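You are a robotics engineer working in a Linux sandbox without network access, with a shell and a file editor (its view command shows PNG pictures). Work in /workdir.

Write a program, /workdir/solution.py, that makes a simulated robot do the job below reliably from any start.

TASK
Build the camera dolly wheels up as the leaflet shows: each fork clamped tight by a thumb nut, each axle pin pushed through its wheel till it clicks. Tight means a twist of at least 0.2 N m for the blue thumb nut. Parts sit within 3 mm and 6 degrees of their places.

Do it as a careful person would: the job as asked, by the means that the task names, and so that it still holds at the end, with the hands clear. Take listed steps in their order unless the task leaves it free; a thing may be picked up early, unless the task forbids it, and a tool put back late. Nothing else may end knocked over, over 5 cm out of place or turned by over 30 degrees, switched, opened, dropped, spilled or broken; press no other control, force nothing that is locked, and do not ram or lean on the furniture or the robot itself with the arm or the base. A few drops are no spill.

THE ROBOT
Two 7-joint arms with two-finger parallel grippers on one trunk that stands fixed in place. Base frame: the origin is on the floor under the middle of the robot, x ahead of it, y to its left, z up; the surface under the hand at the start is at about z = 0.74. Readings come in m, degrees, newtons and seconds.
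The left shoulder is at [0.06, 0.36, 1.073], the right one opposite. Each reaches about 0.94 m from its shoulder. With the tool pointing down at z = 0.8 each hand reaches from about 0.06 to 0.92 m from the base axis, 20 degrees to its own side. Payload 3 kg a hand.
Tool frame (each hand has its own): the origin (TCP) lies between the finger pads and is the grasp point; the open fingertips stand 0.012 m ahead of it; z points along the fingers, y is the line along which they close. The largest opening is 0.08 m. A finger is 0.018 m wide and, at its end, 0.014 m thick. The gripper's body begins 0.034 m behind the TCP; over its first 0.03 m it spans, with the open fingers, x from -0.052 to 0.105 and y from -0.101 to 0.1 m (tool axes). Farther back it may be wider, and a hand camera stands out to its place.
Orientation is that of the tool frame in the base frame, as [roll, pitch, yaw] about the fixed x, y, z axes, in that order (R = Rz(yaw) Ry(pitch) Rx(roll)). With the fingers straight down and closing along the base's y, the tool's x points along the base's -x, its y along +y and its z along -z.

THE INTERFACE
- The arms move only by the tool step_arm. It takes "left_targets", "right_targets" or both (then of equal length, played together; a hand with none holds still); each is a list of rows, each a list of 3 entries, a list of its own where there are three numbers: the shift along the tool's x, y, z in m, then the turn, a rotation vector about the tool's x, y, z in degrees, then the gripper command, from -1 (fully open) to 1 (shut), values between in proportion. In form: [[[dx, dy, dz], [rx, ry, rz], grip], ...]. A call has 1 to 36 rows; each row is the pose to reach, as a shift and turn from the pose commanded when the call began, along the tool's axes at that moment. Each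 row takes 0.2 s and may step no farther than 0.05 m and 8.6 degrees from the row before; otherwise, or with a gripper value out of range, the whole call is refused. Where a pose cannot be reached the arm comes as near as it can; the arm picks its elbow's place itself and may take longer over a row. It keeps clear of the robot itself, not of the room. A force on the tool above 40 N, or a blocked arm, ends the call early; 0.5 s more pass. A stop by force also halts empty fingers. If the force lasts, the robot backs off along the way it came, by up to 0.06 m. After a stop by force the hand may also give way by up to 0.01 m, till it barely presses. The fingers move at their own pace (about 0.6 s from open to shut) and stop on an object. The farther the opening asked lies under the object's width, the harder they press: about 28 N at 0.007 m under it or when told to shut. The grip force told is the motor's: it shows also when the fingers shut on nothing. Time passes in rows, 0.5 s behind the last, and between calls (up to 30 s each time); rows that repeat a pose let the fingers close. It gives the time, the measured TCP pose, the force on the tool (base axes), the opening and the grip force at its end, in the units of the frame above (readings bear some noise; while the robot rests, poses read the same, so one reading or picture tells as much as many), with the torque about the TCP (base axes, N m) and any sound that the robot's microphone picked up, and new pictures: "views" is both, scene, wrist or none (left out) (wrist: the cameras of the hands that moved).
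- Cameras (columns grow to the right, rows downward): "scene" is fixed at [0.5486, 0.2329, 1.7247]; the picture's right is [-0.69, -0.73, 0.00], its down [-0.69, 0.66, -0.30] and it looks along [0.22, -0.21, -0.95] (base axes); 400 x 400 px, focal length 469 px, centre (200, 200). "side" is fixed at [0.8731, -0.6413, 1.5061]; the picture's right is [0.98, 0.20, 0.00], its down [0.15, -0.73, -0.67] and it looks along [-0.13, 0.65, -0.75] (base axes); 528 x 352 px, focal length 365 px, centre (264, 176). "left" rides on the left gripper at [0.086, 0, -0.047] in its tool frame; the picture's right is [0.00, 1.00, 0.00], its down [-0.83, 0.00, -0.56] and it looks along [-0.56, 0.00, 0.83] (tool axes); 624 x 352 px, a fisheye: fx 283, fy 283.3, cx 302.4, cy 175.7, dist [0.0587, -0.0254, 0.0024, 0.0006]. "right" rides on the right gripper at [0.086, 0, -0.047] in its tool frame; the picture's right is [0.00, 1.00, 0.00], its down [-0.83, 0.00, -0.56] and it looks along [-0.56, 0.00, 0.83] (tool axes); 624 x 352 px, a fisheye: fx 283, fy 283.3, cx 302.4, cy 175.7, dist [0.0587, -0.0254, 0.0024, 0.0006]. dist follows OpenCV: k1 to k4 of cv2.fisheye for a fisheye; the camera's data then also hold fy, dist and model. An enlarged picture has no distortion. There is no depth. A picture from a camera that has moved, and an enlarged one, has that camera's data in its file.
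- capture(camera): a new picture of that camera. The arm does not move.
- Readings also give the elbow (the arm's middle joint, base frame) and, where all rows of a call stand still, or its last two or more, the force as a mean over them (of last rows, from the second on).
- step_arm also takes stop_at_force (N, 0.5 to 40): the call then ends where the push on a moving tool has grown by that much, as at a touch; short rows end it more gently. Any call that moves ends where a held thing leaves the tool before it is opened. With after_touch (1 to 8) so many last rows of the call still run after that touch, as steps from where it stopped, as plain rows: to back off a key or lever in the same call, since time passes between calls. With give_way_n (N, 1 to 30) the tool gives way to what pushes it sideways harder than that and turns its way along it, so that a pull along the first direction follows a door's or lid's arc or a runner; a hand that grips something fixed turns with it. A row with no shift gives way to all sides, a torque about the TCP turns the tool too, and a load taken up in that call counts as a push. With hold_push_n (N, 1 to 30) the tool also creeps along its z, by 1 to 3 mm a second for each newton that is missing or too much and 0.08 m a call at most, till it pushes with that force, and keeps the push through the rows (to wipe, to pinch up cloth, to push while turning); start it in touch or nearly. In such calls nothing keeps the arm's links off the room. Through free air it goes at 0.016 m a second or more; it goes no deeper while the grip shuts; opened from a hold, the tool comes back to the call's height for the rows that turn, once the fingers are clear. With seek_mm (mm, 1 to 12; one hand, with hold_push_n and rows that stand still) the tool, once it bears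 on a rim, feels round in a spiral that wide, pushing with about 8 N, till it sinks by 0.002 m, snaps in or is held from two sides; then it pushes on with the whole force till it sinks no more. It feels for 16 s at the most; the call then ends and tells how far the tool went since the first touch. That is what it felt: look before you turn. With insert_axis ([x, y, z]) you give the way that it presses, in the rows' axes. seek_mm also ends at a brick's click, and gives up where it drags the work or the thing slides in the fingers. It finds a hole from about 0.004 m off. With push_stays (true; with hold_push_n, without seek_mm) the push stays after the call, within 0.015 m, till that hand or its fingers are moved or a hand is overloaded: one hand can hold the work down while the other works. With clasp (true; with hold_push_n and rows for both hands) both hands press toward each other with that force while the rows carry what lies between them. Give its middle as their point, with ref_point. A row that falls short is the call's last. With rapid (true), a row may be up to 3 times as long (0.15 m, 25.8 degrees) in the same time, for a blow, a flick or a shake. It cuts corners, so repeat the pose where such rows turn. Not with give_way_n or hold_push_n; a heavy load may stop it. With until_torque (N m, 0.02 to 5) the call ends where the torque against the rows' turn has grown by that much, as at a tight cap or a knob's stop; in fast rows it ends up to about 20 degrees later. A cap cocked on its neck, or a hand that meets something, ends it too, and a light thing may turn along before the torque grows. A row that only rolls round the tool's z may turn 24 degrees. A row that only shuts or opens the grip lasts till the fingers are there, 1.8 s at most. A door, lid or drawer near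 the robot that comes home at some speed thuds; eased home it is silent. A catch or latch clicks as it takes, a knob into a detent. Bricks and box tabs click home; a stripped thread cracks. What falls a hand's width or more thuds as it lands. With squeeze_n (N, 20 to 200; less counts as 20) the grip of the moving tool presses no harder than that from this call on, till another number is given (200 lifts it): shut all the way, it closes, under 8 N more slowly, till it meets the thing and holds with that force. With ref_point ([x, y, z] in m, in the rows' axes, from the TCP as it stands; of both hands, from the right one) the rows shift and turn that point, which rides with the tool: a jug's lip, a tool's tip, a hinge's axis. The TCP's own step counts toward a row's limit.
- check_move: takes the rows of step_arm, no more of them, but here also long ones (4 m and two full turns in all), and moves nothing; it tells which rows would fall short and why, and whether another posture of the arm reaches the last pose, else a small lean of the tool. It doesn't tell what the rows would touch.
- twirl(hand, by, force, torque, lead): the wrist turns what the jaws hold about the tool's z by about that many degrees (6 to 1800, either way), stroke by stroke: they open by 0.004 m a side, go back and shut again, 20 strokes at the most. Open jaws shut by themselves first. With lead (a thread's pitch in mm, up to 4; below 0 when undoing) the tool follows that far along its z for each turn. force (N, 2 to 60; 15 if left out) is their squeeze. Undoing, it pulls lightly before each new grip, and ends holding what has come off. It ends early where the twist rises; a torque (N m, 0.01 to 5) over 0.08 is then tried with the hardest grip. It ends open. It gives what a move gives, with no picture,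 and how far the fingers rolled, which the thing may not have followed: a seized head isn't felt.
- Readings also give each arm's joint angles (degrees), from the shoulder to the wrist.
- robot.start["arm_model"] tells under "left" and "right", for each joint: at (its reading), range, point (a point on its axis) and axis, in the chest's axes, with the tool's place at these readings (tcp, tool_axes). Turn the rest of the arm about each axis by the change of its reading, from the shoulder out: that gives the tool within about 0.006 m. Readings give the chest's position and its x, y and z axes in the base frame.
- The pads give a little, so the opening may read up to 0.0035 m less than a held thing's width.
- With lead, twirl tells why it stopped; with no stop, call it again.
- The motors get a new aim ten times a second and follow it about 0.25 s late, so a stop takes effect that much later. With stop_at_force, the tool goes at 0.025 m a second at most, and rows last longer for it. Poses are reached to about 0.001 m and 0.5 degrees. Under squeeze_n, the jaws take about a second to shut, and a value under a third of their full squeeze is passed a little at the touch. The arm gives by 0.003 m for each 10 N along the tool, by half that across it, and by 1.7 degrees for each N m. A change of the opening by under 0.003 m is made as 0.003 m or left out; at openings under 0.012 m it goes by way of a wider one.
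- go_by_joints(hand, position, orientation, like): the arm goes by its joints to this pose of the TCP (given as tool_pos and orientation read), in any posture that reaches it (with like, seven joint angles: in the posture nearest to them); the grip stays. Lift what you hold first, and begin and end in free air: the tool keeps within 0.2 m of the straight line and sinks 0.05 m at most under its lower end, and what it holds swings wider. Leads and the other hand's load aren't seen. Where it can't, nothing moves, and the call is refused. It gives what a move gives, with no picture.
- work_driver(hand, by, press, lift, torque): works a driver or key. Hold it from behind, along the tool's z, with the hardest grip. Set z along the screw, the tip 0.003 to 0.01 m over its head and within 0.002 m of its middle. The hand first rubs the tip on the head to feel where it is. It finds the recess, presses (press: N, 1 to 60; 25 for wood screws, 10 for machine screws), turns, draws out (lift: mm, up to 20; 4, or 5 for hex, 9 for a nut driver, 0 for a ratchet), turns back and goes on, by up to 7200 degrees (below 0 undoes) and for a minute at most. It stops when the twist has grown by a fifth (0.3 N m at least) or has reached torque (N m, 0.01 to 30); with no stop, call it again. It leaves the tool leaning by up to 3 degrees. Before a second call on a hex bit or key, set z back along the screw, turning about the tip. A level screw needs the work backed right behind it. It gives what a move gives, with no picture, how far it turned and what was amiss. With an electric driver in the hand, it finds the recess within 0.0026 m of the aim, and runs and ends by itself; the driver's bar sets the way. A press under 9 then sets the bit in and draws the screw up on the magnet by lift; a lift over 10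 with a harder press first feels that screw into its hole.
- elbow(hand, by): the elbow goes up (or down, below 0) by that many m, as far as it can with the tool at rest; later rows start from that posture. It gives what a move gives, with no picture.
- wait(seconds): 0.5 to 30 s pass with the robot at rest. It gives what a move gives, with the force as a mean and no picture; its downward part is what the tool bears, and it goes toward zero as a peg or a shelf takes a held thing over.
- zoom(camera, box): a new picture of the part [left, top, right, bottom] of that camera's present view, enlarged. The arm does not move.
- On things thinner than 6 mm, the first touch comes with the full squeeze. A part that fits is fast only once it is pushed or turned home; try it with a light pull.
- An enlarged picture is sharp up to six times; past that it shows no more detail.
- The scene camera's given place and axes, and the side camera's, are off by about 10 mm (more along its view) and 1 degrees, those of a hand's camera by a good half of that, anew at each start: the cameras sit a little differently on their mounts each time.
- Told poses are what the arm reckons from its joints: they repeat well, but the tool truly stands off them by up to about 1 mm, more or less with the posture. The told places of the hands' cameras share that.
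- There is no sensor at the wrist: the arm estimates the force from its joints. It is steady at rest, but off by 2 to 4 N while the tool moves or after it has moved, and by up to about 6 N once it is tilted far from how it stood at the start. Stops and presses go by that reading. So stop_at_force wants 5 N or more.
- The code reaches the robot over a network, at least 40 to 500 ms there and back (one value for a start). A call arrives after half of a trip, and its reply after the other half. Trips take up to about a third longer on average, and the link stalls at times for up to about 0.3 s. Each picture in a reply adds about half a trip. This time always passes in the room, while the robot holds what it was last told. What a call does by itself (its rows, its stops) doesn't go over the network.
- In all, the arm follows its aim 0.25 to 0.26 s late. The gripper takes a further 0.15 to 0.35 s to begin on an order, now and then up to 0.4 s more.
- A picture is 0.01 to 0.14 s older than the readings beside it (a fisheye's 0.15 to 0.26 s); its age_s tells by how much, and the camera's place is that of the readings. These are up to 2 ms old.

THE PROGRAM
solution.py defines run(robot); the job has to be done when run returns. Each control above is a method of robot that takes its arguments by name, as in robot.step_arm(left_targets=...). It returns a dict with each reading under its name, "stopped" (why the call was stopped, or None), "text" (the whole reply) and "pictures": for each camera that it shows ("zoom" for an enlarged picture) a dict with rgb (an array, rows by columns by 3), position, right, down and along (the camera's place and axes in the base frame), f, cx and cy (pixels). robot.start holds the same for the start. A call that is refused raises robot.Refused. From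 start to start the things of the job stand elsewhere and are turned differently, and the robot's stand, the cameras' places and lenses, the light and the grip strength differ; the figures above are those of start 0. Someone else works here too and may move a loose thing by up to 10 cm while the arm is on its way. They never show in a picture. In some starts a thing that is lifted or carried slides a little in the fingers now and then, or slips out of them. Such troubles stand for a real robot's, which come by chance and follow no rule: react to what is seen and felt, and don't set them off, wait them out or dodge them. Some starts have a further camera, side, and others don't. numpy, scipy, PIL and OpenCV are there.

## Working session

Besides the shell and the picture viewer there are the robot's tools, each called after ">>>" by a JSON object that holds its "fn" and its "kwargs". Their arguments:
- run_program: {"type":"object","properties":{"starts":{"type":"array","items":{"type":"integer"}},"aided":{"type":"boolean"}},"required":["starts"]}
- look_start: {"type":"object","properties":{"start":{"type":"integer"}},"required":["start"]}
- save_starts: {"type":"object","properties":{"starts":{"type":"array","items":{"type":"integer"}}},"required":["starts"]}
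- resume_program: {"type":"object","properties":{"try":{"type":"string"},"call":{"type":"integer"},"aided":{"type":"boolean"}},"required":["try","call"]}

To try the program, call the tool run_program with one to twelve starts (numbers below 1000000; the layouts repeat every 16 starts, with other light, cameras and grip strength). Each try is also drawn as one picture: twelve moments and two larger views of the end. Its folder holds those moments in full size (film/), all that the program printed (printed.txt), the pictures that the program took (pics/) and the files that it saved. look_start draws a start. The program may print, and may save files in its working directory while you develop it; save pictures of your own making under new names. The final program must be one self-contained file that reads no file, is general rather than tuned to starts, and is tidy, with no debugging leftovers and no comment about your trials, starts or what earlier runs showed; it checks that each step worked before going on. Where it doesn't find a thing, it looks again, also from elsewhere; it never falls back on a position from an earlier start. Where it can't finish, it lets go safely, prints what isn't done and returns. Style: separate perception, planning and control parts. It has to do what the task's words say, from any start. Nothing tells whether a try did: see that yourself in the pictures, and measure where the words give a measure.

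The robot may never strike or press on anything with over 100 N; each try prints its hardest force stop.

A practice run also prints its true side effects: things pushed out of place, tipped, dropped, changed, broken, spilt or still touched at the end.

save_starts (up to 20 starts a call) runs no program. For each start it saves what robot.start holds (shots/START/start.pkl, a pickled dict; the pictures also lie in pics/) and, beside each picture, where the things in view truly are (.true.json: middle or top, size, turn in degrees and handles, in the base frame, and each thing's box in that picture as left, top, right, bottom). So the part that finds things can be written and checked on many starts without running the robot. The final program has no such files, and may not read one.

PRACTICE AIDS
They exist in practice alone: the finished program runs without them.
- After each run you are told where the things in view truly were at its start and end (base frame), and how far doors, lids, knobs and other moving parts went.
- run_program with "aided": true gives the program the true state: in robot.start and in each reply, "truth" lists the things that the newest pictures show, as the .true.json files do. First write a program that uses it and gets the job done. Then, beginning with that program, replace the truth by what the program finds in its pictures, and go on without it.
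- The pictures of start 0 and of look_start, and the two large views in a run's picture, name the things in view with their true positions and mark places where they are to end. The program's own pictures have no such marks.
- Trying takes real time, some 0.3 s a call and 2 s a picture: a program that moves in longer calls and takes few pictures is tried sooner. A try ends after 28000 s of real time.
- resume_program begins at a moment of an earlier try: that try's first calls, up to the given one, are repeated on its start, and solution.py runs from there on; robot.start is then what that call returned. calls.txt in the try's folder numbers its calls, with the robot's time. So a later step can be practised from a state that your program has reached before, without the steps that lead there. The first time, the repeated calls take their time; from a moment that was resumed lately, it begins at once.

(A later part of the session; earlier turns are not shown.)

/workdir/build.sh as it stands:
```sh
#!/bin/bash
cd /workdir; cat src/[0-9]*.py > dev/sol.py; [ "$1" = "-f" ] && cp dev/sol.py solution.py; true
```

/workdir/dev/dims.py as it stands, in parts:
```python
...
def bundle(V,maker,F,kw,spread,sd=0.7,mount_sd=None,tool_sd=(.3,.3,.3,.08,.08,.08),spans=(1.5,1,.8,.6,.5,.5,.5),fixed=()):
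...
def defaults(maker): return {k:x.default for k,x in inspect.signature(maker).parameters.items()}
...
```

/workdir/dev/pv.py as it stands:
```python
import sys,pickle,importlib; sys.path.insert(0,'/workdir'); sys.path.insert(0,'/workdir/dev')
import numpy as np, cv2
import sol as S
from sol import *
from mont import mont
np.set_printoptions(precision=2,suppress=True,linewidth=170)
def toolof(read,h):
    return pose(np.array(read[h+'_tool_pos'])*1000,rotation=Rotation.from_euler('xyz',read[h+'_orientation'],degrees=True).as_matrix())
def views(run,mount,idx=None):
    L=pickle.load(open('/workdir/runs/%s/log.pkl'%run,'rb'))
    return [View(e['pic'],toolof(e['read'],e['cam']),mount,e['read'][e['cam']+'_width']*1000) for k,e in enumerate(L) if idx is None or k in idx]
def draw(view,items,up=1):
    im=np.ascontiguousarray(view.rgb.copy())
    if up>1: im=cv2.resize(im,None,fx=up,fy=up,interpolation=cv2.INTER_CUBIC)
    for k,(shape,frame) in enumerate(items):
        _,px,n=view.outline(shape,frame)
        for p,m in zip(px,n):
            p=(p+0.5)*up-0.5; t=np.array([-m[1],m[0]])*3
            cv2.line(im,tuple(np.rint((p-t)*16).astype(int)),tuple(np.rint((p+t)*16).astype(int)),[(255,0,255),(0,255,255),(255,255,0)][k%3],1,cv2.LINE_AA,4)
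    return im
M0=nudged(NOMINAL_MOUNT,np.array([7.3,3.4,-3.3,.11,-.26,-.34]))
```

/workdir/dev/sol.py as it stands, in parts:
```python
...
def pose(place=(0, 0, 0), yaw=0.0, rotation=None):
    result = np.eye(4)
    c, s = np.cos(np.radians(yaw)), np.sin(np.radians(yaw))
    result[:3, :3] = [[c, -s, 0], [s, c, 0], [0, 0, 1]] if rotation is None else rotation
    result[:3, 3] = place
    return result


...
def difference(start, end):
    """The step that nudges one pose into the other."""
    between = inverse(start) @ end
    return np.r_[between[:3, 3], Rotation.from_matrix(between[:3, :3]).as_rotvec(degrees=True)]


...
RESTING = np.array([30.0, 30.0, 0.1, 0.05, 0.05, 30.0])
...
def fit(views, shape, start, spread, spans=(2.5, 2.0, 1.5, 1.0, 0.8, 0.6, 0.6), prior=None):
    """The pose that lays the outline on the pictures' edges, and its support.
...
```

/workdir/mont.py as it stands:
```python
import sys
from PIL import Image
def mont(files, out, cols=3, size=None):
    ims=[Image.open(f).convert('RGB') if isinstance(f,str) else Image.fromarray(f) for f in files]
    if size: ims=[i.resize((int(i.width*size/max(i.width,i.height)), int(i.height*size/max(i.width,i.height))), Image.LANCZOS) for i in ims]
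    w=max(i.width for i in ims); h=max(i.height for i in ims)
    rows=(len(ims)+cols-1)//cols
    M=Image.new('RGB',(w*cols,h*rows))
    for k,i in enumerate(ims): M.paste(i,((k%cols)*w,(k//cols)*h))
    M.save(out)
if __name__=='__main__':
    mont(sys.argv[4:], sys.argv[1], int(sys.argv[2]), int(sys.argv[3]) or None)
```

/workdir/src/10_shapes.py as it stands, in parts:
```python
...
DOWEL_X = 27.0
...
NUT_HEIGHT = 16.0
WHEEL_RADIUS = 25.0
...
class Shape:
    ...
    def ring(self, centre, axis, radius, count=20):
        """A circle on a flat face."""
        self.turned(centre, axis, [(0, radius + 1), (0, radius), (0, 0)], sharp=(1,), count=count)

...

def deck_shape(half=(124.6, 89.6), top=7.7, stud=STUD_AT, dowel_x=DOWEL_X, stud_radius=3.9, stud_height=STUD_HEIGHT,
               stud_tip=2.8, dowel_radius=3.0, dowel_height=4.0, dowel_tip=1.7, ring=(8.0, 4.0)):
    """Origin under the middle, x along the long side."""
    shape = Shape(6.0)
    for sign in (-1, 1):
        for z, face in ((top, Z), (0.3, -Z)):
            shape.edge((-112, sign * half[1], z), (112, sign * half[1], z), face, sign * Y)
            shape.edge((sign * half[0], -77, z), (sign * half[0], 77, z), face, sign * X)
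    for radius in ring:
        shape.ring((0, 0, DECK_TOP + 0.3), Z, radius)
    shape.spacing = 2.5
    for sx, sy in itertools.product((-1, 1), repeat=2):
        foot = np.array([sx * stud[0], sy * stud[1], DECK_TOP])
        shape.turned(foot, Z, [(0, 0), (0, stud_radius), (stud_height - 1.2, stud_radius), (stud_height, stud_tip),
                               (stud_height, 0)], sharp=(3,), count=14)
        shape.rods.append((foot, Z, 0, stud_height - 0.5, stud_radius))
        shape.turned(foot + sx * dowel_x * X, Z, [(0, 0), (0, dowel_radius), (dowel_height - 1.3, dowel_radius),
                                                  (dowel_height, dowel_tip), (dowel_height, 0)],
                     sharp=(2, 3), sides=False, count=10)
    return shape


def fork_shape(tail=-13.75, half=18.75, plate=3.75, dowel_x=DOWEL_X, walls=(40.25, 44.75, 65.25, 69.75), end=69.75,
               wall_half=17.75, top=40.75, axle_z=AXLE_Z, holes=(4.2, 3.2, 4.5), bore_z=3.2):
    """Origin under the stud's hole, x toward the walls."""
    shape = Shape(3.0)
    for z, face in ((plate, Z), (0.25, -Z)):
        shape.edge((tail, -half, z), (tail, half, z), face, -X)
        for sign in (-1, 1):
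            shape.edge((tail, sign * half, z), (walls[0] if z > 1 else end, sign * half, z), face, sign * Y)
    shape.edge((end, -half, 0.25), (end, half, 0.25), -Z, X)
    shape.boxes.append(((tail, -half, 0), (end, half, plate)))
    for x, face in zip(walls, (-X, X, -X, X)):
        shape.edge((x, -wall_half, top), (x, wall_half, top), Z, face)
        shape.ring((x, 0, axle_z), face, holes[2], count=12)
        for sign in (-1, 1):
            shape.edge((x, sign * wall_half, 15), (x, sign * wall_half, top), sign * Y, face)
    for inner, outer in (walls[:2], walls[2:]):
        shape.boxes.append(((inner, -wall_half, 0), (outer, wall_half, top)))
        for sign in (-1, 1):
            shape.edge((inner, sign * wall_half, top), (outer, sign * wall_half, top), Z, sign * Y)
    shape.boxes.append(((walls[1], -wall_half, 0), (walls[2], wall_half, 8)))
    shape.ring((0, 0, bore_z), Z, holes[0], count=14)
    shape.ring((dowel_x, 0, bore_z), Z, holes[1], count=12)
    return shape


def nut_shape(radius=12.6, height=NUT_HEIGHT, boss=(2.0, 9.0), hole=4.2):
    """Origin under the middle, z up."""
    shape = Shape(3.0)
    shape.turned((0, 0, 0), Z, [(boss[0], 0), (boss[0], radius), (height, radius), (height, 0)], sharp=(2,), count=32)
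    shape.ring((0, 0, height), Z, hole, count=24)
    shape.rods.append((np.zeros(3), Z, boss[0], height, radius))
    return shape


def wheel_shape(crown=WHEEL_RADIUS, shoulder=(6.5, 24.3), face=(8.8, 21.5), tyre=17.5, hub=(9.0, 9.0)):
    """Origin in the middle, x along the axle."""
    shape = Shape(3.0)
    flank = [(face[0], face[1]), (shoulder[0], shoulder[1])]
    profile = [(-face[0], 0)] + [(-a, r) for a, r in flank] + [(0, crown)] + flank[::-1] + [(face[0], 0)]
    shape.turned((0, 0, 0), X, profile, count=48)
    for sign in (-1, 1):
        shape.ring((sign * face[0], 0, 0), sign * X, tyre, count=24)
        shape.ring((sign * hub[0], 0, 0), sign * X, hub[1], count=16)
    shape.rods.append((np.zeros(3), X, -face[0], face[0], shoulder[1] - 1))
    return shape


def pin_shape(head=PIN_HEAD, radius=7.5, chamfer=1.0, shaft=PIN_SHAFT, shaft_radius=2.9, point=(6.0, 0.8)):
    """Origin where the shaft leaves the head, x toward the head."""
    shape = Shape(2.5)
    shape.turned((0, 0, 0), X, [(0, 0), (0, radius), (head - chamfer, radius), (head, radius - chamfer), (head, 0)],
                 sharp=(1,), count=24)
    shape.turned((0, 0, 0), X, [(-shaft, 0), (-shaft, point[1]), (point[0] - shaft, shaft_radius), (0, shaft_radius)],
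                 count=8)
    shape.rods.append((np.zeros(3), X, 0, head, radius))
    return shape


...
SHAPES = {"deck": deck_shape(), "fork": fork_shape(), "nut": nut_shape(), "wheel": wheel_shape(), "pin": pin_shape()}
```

```bash
cd /workdir && python3 - <<'EOF'
import re
s=open('src/10_shapes.py').read()
s=s.replace("tail=-13.75, half=18.75, plate=3.75, dowel_x=DOWEL_X, walls=(40.25, 44.75, 65.25, 69.75), end=69.75,\n               wall_half=17.75, top=40.75,","tail=-14.0, half=19.0, plate=4.0, dowel_x=DOWEL_X, walls=(40.0, 45.0, 65.0, 70.0), end=70.0,\n               wall_half=18.0, top=40.5,")
s=s.replace("shape.boxes.append(((tail, -half, 0), (end, half, plate)))","shape.boxes.append(((tail, -half, 0), (end, half, bore_z)))")
open('src/10_shapes.py','w').write(s)
EOF
./build.sh; python3 dev/dims.py | head -19; cat > dev/t2.py <<'EOF'
from dims import *
M=pickle.load(open('dev/M0.pkl','rb')); tight=np.array([.05,.05,.05,.02,.02,.02])
out=[]
for name,maker,idx,F,spread in [('nut',nut_shape,range(9,13),pose((699,160,740)),[3,3,.2,.02,.02,.01]),
  ('pin',pin_shape,range(13,18),pose((775,221,755.5),116.5)@pose((9,0,0)),[3,3,.5,.01,1,3]),
  ('wheel',wheel_shape,range(18,23),pose((864,289,771),116.5),[3,3,.5,.01,1,3]),
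  ('deck',deck_shape,range(23,32),pose((800.6,-47.8,740),69),[3,3,.2,.02,.02,1])]:
    print(name); V=views('014_start0',M,idx)
    F1,s=fit(V,SHAPES[name],F,np.array(spread)); print(difference(F,F1),s)
    kw,F,_=bundle(V,maker,F1,defaults(maker),np.array(spread,float),mount_sd=tight,tool_sd=(.15,.15,.15,.04,.04,.04),sd=1.5,spans=(2,1.5,1.5,1,1,.8,.6,.5,.5,.5))
    out+=[draw(v,[(maker(**kw),F)]) for v in V[:4]]
mont(out,'m1.png',4,480)
EOF
python3 dev/t2.py
```

```text
  tail0           -14.00 ->  -14.06 +- 0.11
  half0            19.00 ->   19.07 +- 0.06
  plate0            4.00 ->    4.02 +- 0.15
  dowel_x0         27.00 ->   26.97 +- 0.15
  walls0           40.00 ->   39.92 +- 0.14
  walls1           45.00 ->   45.03 +- 0.14
  walls2           65.00 ->   64.89 +- 0.18
  walls3           70.00 ->   69.99 +- 0.19
  end0             70.00 ->   69.96 +- 0.21
  wall_half0       18.00 ->   18.04 +- 0.08
  top0             40.50 ->   40.52 +- 0.21
  axle_z0          32.00 ->   32.10 +- 0.21
  holes0            4.20 ->    4.15 +- 0.06
  holes1            3.20 ->    3.25 +- 0.08
  holes2            4.50 ->    4.50 +- 0.09
  bore_z0           3.20 ->    3.59 +- 0.17
F [ 0.41 -0.32  0.09  0.   -0.    0.1 ] [0.17 0.17 0.26 0.02 0.02 0.18]
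M [ 6.77  3.27 -3.05  0.14 -0.19 -0.37] [0.36 0.38 0.64 0.09 0.1  0.16]
   tool [ 0.1   0.12  0.05 -0.02  0.01  0.  ] 0.90
nut
[-0.19  0.25 -0.06  0.    0.   -0.  ] 0.7989902435234544
  radius0          12.60 ->   12.69 +- 0.07
  height0          16.00 ->   15.89 +- 0.29
  boss0             2.00 ->    4.30 +- 0.43
  boss1             9.00 ->    9.00 +- 1.50
  hole0             4.20 ->    4.27 +- 0.07
F [-0.   -0.04  0.04  0.   -0.   -0.  ] [0.11 0.11 0.2  0.02 0.02 0.01]
M [ 6.77  3.27 -3.05  0.14 -0.2  -0.37] [0.05 0.05 0.05 0.02 0.02 0.02]
   tool [ 0.05 -0.03  0.03  0.    0.01 -0.  ] 0.90
   tool [-0.05  0.06 -0.02 -0.01 -0.    0.  ] 0.90
   tool [-0.   -0.07 -0.01  0.01 -0.    0.  ] 0.90
   tool [ 0.01 -0.    0.01  0.    0.   -0.  ] 0.92
pin
[ 0.6  -0.11 -0.21  0.    0.79 -0.54] 0.7657409331299498
  head0            18.00 ->   17.81 +- 0.22
  radius0           7.50 ->    7.96 +- 0.06
  chamfer0          1.00 ->    0.93 +- 0.39
  shaft0           36.00 ->   36.07 +- 0.31
  shaft_radius0     2.90 ->    3.02 +- 0.06
  point0            6.00 ->    5.34 +- 0.65
  point1            0.80 ->    0.97 +- 0.29
F [ 0.11 -0.07  0.21  0.   -0.59 -0.41] [0.2  0.1  0.21 0.01 0.33 0.17]
M [ 6.76  3.27 -3.05  0.14 -0.2  -0.37] [0.05 0.05 0.05 0.02 0.02 0.02]
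   tool [ 0.05 -0.05  0.03  0.01  0.01  0.  ] 0.87
   tool [-0.03 -0.14 -0.02  0.01 -0.   -0.  ] 0.91
   tool [-0.    0.08  0.   -0.01 -0.   -0.  ] 0.88
   tool [-0. -0.  0. -0.  0.  0.] 0.88
   tool [ 0.   -0.02  0.    0.    0.   -0.  ] 0.80
wheel
[ 0.05 -0.32 -0.01 -0.   -0.73 -1.04] 0.48003134694310196
  crown0           25.00 ->   25.11 +- 0.18
  shoulder0         6.50 ->    6.33 +- 0.31
  shoulder1        24.30 ->   24.79 +- 0.18
  face0             8.80 ->    8.60 +- 0.10
  face1            21.50 ->   22.29 +- 0.32
  tyre0            17.50 ->   15.92 +- 0.12
  hub0              9.00 ->    9.11 +- 0.14
  hub1              9.00 ->    9.49 +- 0.14
F [-0.04 -0.15 -0.28 -0.    0.61  0.05] [0.12 0.14 0.23 0.01 0.29 0.28]
M [ 6.77  3.28 -3.04  0.13 -0.2  -0.37] [0.05 0.05 0.05 0.02 0.02 0.02]
   tool [-0.01 -0.02 -0.    0.   -0.   -0.  ] 0.54
   tool [ 0.02  0.02  0.01 -0.    0.    0.  ] 0.88
   tool [-0.01 -0.02 -0.01  0.   -0.    0.  ] 0.82
   tool [-0.01 -0.03 -0.01  0.   -0.    0.  ] 0.71
   tool [-0.02  0.03 -0.   -0.   -0.   -0.  ] 0.83
deck
[-0.17  0.13 -0.29  0.01 -0.   -0.53] 0.5899726353105758
  half0           124.60 ->  124.90 +- 0.09
  half1            89.60 ->   89.62 +- 0.07
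  top0              7.70 ->    7.19 +- 0.13
  stud0            50.00 ->   49.96 +- 0.05
  stud1            60.00 ->   59.95 +- 0.06
  dowel_x0         27.00 ->   26.95 +- 0.07
  stud_radius0      3.90 ->    4.01 +- 0.04
  stud_height0     13.00 ->   12.76 +- 0.13
  stud_tip0         2.80 ->    2.97 +- 0.05
  dowel_radius0     3.00 ->    3.07 +- 0.05
  dowel_height0     4.00 ->    4.18 +- 0.13
  dowel_tip0        1.70 ->    1.85 +- 0.07
  ring0             8.00 ->    8.33 +- 0.11
  ring1             4.00 ->    4.37 +- 0.11
F [-0.12  0.05  0.03 -0.   -0.   -0.02] [0.09 0.11 0.14 0.02 0.02 0.03]
M [ 6.75  3.26 -3.05  0.14 -0.21 -0.38] [0.05 0.05 0.05 0.02 0.02 0.02]
   tool [ 0.01 -0.16  0.01  0.02  0.    0.  ] 0.81
   tool [-0.04 -0.1  -0.04  0.02 -0.01  0.  ] 0.82
   tool [ 0.09  0.16  0.04 -0.02  0.01 -0.  ] 0.89
   tool [-0.06 -0.06 -0.06  0.01 -0.01 -0.  ] 0.89
   tool [ 0.05 -0.13  0.01  0.01  0.    0.  ] 0.89
   tool [ 0.08  0.06  0.02 -0.01  0.02 -0.02] 0.77
   tool [-0.   -0.1  -0.    0.03 -0.    0.01] 0.83
   tool [-0.01  0.09  0.04 -0.02 -0.   -0.  ] 0.75
   tool [ 0.01  0.03  0.01 -0.    0.01 -0.  ] 0.74
```

View /workdir/m1.png

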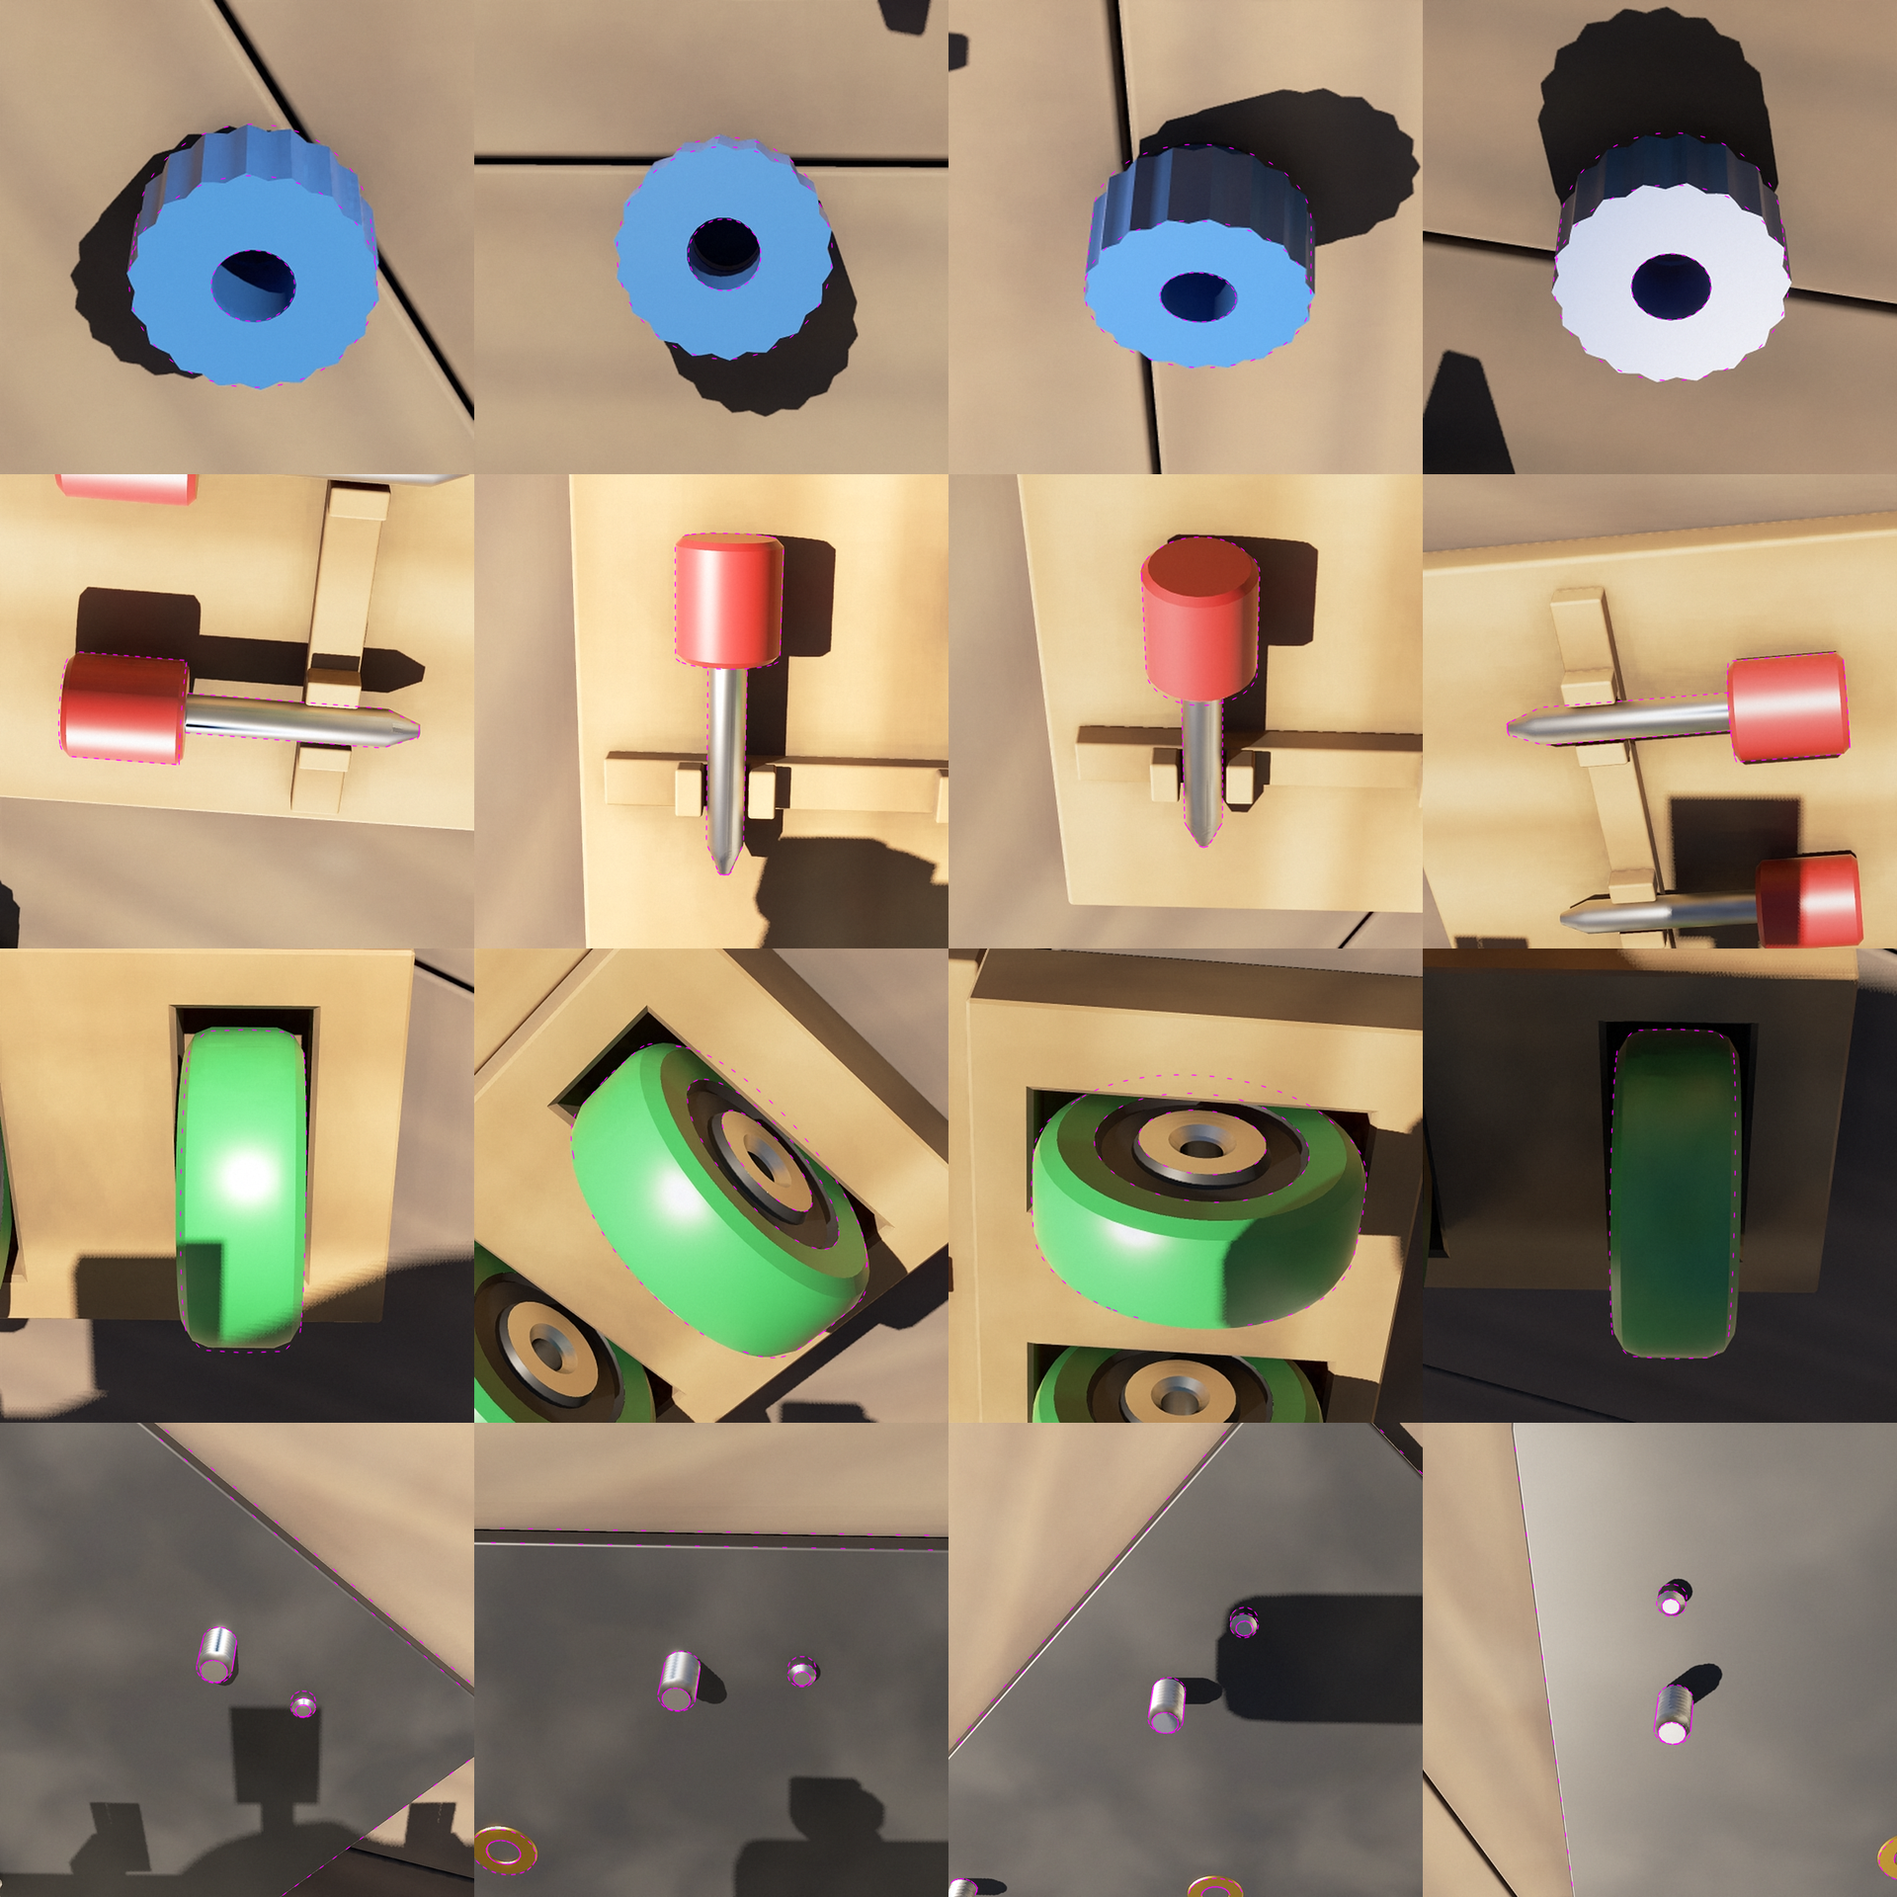

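```bash
cd /workdir && python3 - <<'EOF'
s=open('src/10_shapes.py').read()
s=s.replace("shoulder=(6.5, 24.3), face=(8.8, 21.5), tyre=17.5, hub=(9.0, 9.0)","shoulder=(7.0, 24.6), face=(9.0, 22.3), tyre=(8.6, 16.0), hub=(9.0, 9.5), bore=(9.0, 4.6)")
s=s.replace("shape.ring((sign * face[0], 0, 0), sign * X, tyre, count=24)","shape.ring((sign * tyre[0], 0, 0), sign * X, tyre[1], count=24)")
s=s.replace("        shape.ring((sign * hub[0], 0, 0), sign * X, hub[1], count=16)\n","        shape.ring((sign * hub[0], 0, 0), sign * X, hub[1], count=16)\n        shape.ring((sign * bore[0], 0, 0), sign * X, bore[1], count=12)\n")
s=s.replace("shape.rods.append((np.zeros(3), X, -face[0], face[0], shoulder[1] - 1))","shape.rods.append((np.zeros(3), X, -8.3, 8.3, 23.3))")
s=s.replace("[(0, 0), (0, radius), (head - chamfer, radius), (head, radius - chamfer), (head, 0)],\n                 sharp=(1,), count=24)","[(0, 0), (0, radius - neck), (neck, radius), (head - chamfer, radius), (head, radius - chamfer), (head, 0)],\n                 sharp=(1,), count=24)")
s=s.replace("radius=7.5, chamfer=1.0,","radius=7.7, chamfer=1.0, neck=0.6,")
open('src/10_shapes.py','w').write(s)
EOF
./build.sh; cat > dev/t2.py <<'EOF'
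from dims import *
M=pickle.load(open('dev/M0.pkl','rb')); tight=np.array([.05,.05,.05,.02,.02,.02])
out=[]
for name,maker,idx,F,spread in [
  ('pin',pin_shape,range(13,18),pose((775,221,755.5),116.5)@pose((9,0,0)),[3,3,.5,.01,1,3]),
  ('wheel',wheel_shape,range(18,23),pose((864,289,771),116.5),[3,3,.5,.01,1,3])]:
    print(name); V=views('014_start0',M,idx)
    F1,s=fit(V,SHAPES[name],F,np.array(spread)); print(difference(F,F1),s)
    kw,F,_=bundle(V,maker,F1,defaults(maker),np.array(spread,float),mount_sd=tight,tool_sd=(.15,.15,.15,.04,.04,.04),sd=1.,spans=(1.5,1,1,.8,.6,.5,.5,.5,.4,.4,.4))
    out+=[draw(v,[(maker(**kw),F)]) for v in (V[0],V[1],V[3])]
mont(out,'m1.png',3,None)
EOF
python3 dev/t2.py
```

```text
pin
[ 0.62 -0.25  0.03 -0.    0.37 -0.94] 0.8171972502091145
  head0            18.00 ->   17.95 +- 0.19
  radius0           7.70 ->    7.97 +- 0.07
  chamfer0          1.00 ->    0.93 +- 0.35
  neck0             0.60 ->    0.99 +- 0.21
  shaft0           36.00 ->   36.00 +- 0.28
  shaft_radius0     2.90 ->    3.03 +- 0.06
  point0            6.00 ->    5.54 +- 0.60
  point1            0.80 ->    0.98 +- 0.27
F [-0.02  0.1   0.04 -0.   -0.27  0.  ] [0.14 0.1  0.21 0.01 0.33 0.17]
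M [ 6.76  3.27 -3.05  0.14 -0.2  -0.37] [0.05 0.05 0.05 0.02 0.02 0.02]
   tool [ 0.03 -0.04  0.02  0.    0.    0.  ] 0.92
   tool [-0.   -0.13 -0.01  0.01 -0.   -0.  ] 0.92
   tool [-0.01  0.07 -0.   -0.01 -0.   -0.  ] 0.94
   tool [-0.01  0.01 -0.01 -0.   -0.    0.  ] 0.90
   tool [ 0.01 -0.05  0.    0.01  0.   -0.  ] 0.90
wheel
[-0.09 -0.5  -0.55 -0.    0.15 -0.58] 0.5089145710660048
  crown0           25.00 ->   25.20 +- 0.17
  shoulder0         7.00 ->    6.89 +- 0.30
  shoulder1        24.60 ->   24.59 +- 0.23
  face0             9.00 ->    8.62 +- 0.14
  face1            22.30 ->   22.36 +- 0.34
  tyre0             8.60 ->    8.49 +- 0.14
  tyre1            16.00 ->   15.94 +- 0.12
  hub0              9.00 ->    9.02 +- 0.15
  hub1              9.50 ->    9.52 +- 0.15
  bore0             9.00 ->    9.03 +- 0.16
  bore1             4.60 ->    5.06 +- 0.18
F [ 0.08 -0.06  0.04  0.   -0.07 -0.38] [0.12 0.15 0.24 0.01 0.29 0.27]
M [ 6.78  3.27 -3.04  0.14 -0.19 -0.37] [0.05 0.05 0.05 0.02 0.02 0.02]
   tool [-0. -0. -0.  0. -0. -0.] 0.55
   tool [ 0.02  0.02  0.01 -0.    0.    0.  ] 0.88
   tool [-0.01  0.01 -0.01 -0.   -0.    0.  ] 0.83
   tool [ 0.   -0.04 -0.    0.01  0.    0.  ] 0.67
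   tool [-0.01  0.03  0.01 -0.01 -0.   -0.  ] 0.85
```

View /workdir/m1.png

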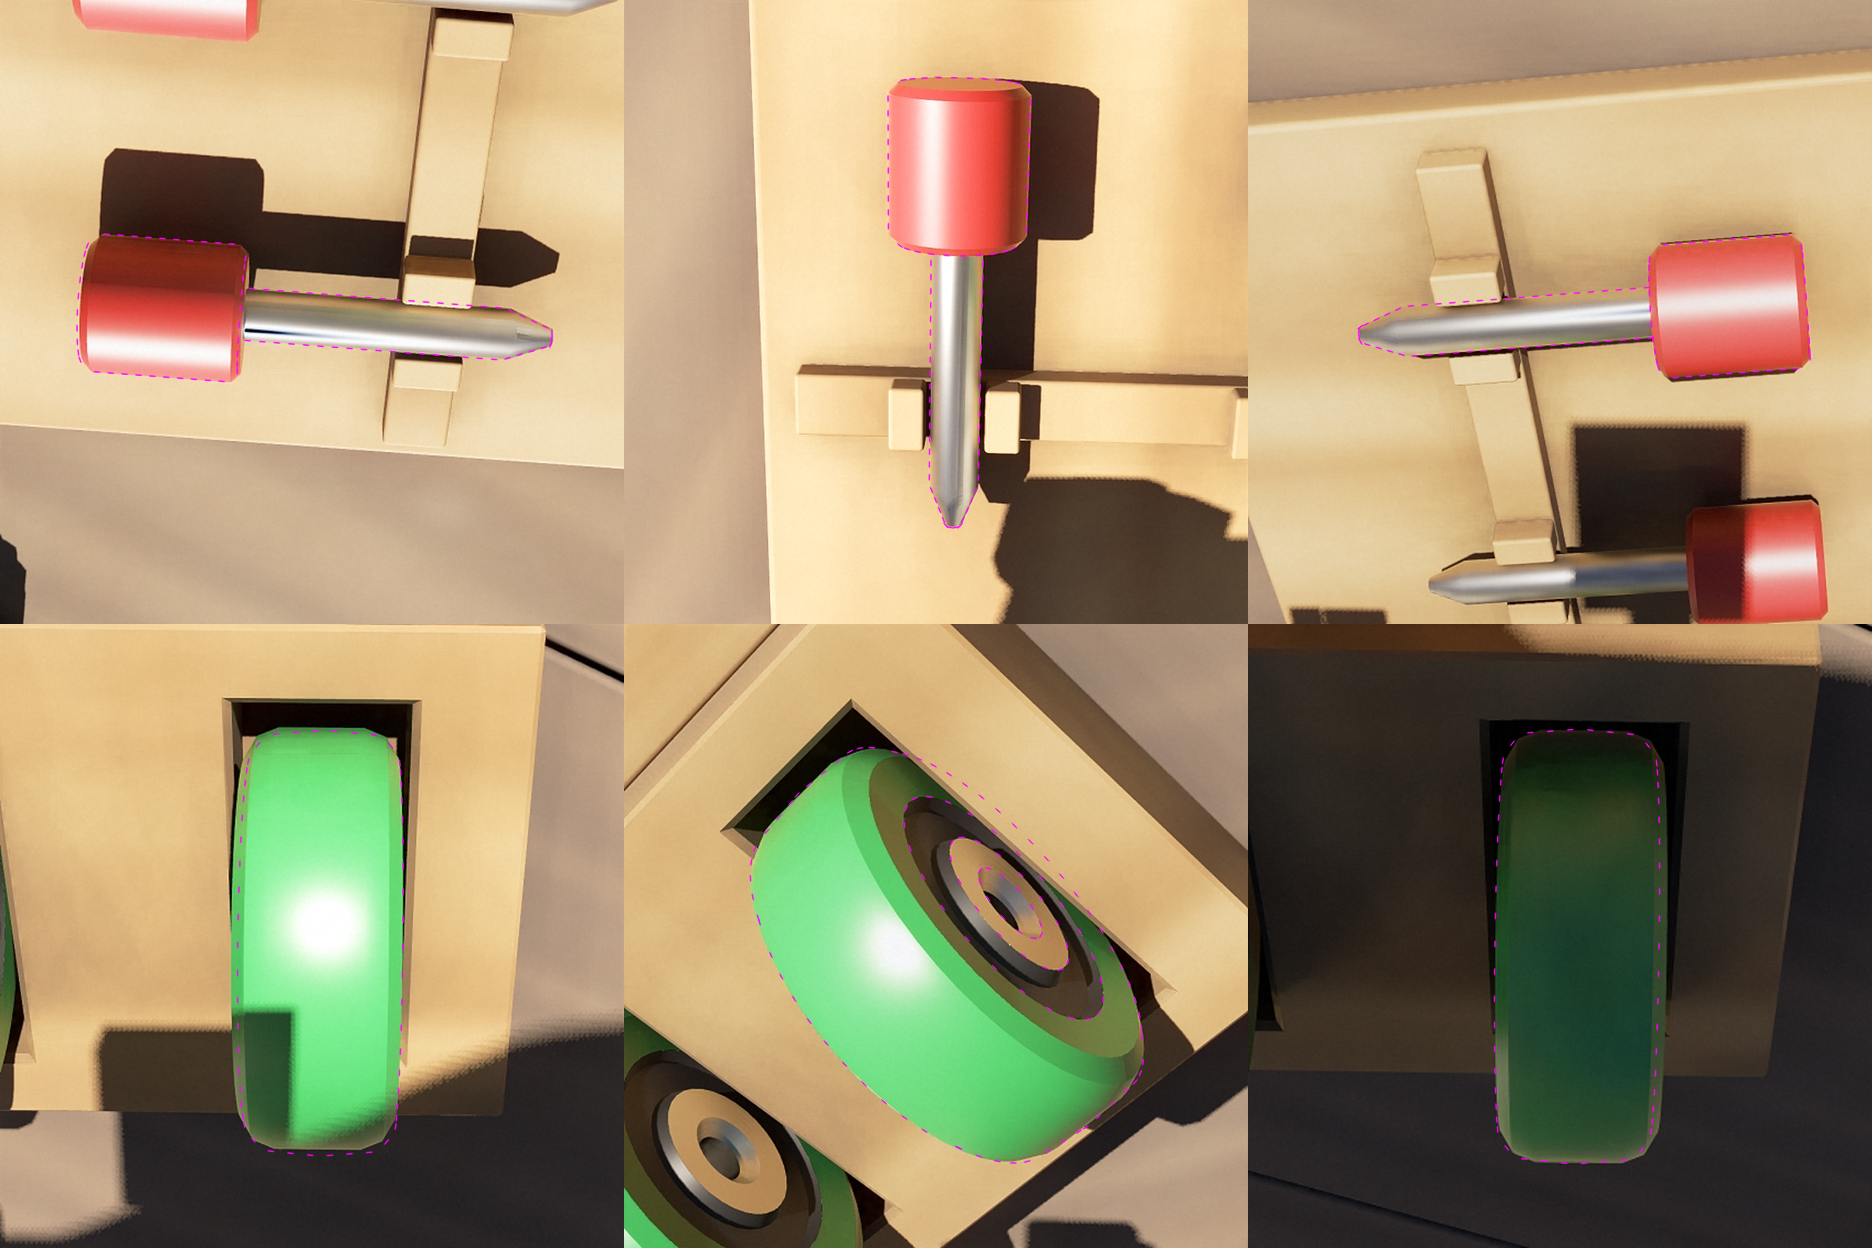

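```bash
cd /workdir && python3 - <<'EOF'
s=open('src/10_shapes.py').read()
s=s.replace("crown=WHEEL_RADIUS, shoulder=(7.0, 24.6), face=(9.0, 22.3), tyre=(8.6, 16.0), hub=(9.0, 9.5), bore=(9.0, 4.6)","crown=25.1, shoulder=(7.0, 24.55), face=(9.0, 22.4), tyre=(8.5, 16.0), hub=(9.0, 9.5), bore=(9.0, 5.0)")
s=s.replace("radius=7.7, chamfer=1.0, neck=0.6,","radius=8.0, chamfer=1.0, neck=1.0,").replace("shaft_radius=2.9, point=(6.0, 0.8)","shaft_radius=3.0, point=(5.5, 1.0)")
s=s.replace("radius=12.6, height=NUT_HEIGHT, boss=(2.0, 9.0), hole=4.2","radius=12.7, height=NUT_HEIGHT, boss=(4.0, 9.0), hole=4.25")
s=s.replace("holes=(4.2, 3.2, 4.5), bore_z=3.2","holes=(4.15, 3.2, 4.5), bore_z=3.4")
s=s.replace("half=(124.6, 89.6), top=7.7,","half=(124.9, 89.7), top=7.3,").replace("stud_radius=3.9,","stud_radius=4.0,").replace("stud_tip=2.8,","stud_tip=3.0,").replace("dowel_tip=1.7, ring=(8.0, 4.0)","dowel_tip=1.85, ring=(8.3, 4.35)").replace("stud_height - 1.2","stud_height - 1.0")
open('src/10_shapes.py','w').write(s)
EOF
./build.sh; cat > dev/t3.py <<'EOF'
from pv import *
M=pickle.load(open('dev/M0.pkl','rb'))
L=pickle.load(open('runs/014_start0/log.pkl','rb'))[32:]
V=views('014_start0',M,range(32,45))
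F=pose((620,159,740),80.4)@pose((-28,0,0))
prev=None
for v,e in zip(V,L):
    f,s=fit([v],SHAPES['fork'],F,np.array([5,5,5,1,1,3.]))
    f2,s2=fit([v],SHAPES['fork'],F,RESTING)
    print('cmd',e.get('d',np.zeros(3))*1000,'told',v.tool[:3,3]-(prev if prev is not None else v.tool[:3,3]),'later',np.array(e.get('later',[0,0,0]))*1000-v.tool[:3,3],'free',difference(F,f),'rest',difference(F,f2)[[0,1,5]],'%.2f'%s, e['pic'].get('age_s'))
    prev=np.array(e['later'])*1000 if 'later' in e else v.tool[:3,3]
EOF
python3 dev/t3.py; head -c 1500 runs/014_start0/calls.txt
```

```text
cmd [0. 0. 0.] told [0. 0. 0.] later [-616.2 -157.9 -840.8] free [ 0.44 -0.16 -0.14  0.29 -0.05  0.09] rest [ 0.4  -0.13  0.05] 0.87 0.208
cmd [ 0.32 -0.02 -0.27] told [1.  0.9 0.3] later [-0.1 -0.1 -0.1] free [ 0.69 -0.24 -0.08  0.3  -0.06  0.09] rest [ 0.66 -0.24  0.04] 0.88 0.177
cmd [ 1.21  1.69 -0.94] told [ 0.8  1.8 -1.2] later [0.1 0.1 0.1] free [ 0.55 -0.41  0.07  0.27 -0.04  0.1 ] rest [ 0.53 -0.47  0.07] 0.88 0.189
cmd [ 1.56 -2.29 17.24] told [ 1.9 -2.1 17.3] later [0. 0. 0.] free [ 0.44 -0.19 -0.38  0.41 -0.01  0.1 ] rest [ 0.37 -0.09  0.07] 0.86 0.204
cmd [-0.46  0.23  0.11] told [0. 0. 0.] later [0. 0. 0.] free [ 0.37 -0.29 -0.04  0.39 -0.01  0.09] rest [ 0.35 -0.32  0.06] 0.86 0.18
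cmd [-1.89  0.88 -1.94] told [-2.2  0.9 -2.1] later [ 0.1 -0.1  0.1] free [ 0.58 -0.38  0.02  0.34 -0.02  0.1 ] rest [ 0.57 -0.43  0.07] 0.87 0.195
cmd [10.32  0.51 17.16] told [10.   1.  17.9] later [-0.2  0.1 -0.3] free [ 0.36 -0.3  -0.24  0.47  0.03  0.13] rest [ 0.33 -0.28  0.11] 0.86 0.2
cmd [-0.43  0.34 -0.43] told [0. 0. 0.] later [0. 0. 0.] free [ 0.38 -0.27  0.1   0.45  0.01  0.09] rest [ 0.37 -0.36  0.07] 0.86 0.202
cmd [-0.62 -0.28  1.86] told [-0.6 -0.6  0.8] later [-0.1  0.1 -0.2] free [ 0.62 -0.26 -0.31  0.46  0.02  0.09] rest [ 0.58 -0.21  0.06] 0.85 0.184
cmd [  2.49  -9.65 -10.33] told [ 2.5 -9.  -9.8] later [-0.1 -0.1  0.2] free [ 0.34 -0.48  0.07  0.34  0.04  0.16] rest [ 0.35 -0.53  0.12] 0.88 0.196
cmd [ 0.39 -0.27 -0.38] told [ 0.   0.  -0.1] later [0. 0. 0.] free [ 0.49 -0.27 -0.07  0.37  0.02  0.11] rest [ 0.47 -0.29  0.07] 0.87 0.205
cmd [-0.85  0.34  0.22] told [ 0.  -0.1  0. ] later [0.  0.1 0. ] free [ 0.4  -0.29 -0.07  0.37  0.02  0.11] rest [ 0.38 -0.3   0.07] 0.87 0.196
cmd [12.39  2.42 -8.46] told [11.5  1.8 -8.2] later [ 0.   0.  -0.1] free [ 0.18 -0.51 -0.03  0.28  0.01  0.17] rest [ 0.16 -0.53  0.14] 0.88 0.192
1 1.7 s step_arm
2 3.5 s step_arm
3 3.7 s zoom
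4 6.1 s step_arm
5 6.3 s zoom
6 8.5 s step_arm
7 8.6 s zoom
8 10.6 s step_arm
9 10.7 s zoom
10 12.9 s step_arm
11 13.0 s zoom
12 14.6 s step_arm
13 14.7 s zoom
14 18.2 s step_arm
15 18.4 s zoom
16 22.3 s step_arm
17 22.5 s zoom
18 24.4 s step_arm
19 24.6 s zoom
20 25.7 s step_arm
21 25.9 s zoom
22 28.2 s step_arm
23 28.4 s zoom
24 31.6 s step_arm
25 31.7 s zoom
26 34.7 s step_arm
27 34.9 s zoom
28 36.2 s step_arm
29 36.4 s zoom
30 39.4 s step_arm
31 39.5 s zoom
32 41.2 s step_arm
33 41.5 s zoom
34 44.6 s step_arm
35 44.7 s zoom
36 46.9 s step_arm
37 47.0 s zoom
38 49.0 s step_arm
39 49.1 s zoom
40 51.1 s step_arm
41 51.2 s zoom
42 53.2 s step_arm
43 53.4 s zoom
44 56.3 s step_arm
45 56.5 s zoom
46 58.4 s step_arm
47 58.5 s zoom
48 60.7 s step_arm
49 60.9 s zoom
50 62.9 s step_arm
51 63.1 s zoom
52 65.2 s step_arm
53 65.4 s zoom
54 67.3 s step_arm
55 67.5 s zoom
56 69.2 s step_arm
57 69.3 s zoom
58 73.9 s step_arm
59 74.0 s zoom
60 75.9 s step_arm
61 76.1 s zoom
62 77.6 s step_arm
63 77.8 s zoom
64 81.0 s step_arm
65 81.2 s zoom
66 84.0 s step_arm
67 84.2 s zoom
68 85.9 s step_arm
69 86.0 s zoom
70 87.3 s wait
71 88.1 s step_arm
72 88.3 s zoom
73 89.5 s wait
74 90.4 s step_arm
75 90.5 s zoom
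76 91.8 s wait
77 92.7 s step_arm
78 92.8 s zoom
79 94.0 s wait
80 94.9 s step_arm
81 95.0 s zoom
82 96.2 s wait
83 97.1 s step_arm
84 97.2 s zoom
85 98.5 s wait
86 99.3 s step_arm
87 99.5 s zoom
88 100.7 s wait
89 101.5 s step_arm
90 101.7 s 
```

```bash
cd /workdir && ls shots/1/pics; python3 - <<'EOF'
import pickle,sys
from mont import mont
ims=[]
for k in range(16):
    s=pickle.load(open(f'shots/{k}/start.pkl','rb'))
    ims.append(s['pictures']['left']['rgb'])
mont(ims,'m1.png',3,None)
ims=[pickle.load(open(f'shots/{k}/start.pkl','rb'))['pictures']['scene']['rgb'] for k in range(16)]
mont(ims,'m2.png',4,None)
print([(j['at'],j['range']) for j in s['arm_model']['left']['joints']] if 'joints' in s['arm_model']['left'] else s['arm_model']['left'])
print([(j['at'],j['range']) for j in s['arm_model']['right']['joints']] if 'joints' in s['arm_model']['right'] else '')
EOF
```

```text
000_left.json
000_left.png
000_left.true.json
000_right.json
000_right.png
000_right.true.json
000_scene.json
000_scene.png
000_scene.true.json
000_side.json
000_side.png
000_side.true.json
{'at': [3.88, 0.81, -0.32, 125.16, -0.04, 54.15, 3.5], 'range': [[-164.0, 164.0], [-99.0, 99.0], [-164.0, 164.0], [6.0, 174.0], [-164.0, 164.0], [-33.0, 179.0], [-209.0, 119.0]], 'point': [[0.06, 0.36, 0.0], [0.06, 0.36, 0.0], [0.0645, 0.3597, 0.316], [0.1468, 0.3546, 0.3148], [0.5053, 0.3323, 0.156], [0.5053, 0.3323, 0.156], [0.5929, 0.3269, 0.0488]], 'axis': [[0.0, 0.0, -1.0], [0.0676, 0.9977, 0.0], [-0.0141, 0.001, -0.9999], [0.062, 0.9981, 0.0001], [-0.8077, 0.0502, 0.5874], [0.0624, 0.9981, 0.0006], [0.0021, -0.0008, 1.0]], 'slides': [False, False, False, False, False, False, False], 'tcp': [0.5927, 0.327, -0.0512], 'tool_axes': [[-1.0, 0.0014, 0.0021], [0.0015, 1.0, 0.0008], [-0.0021, 0.0008, -1.0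]]}
```

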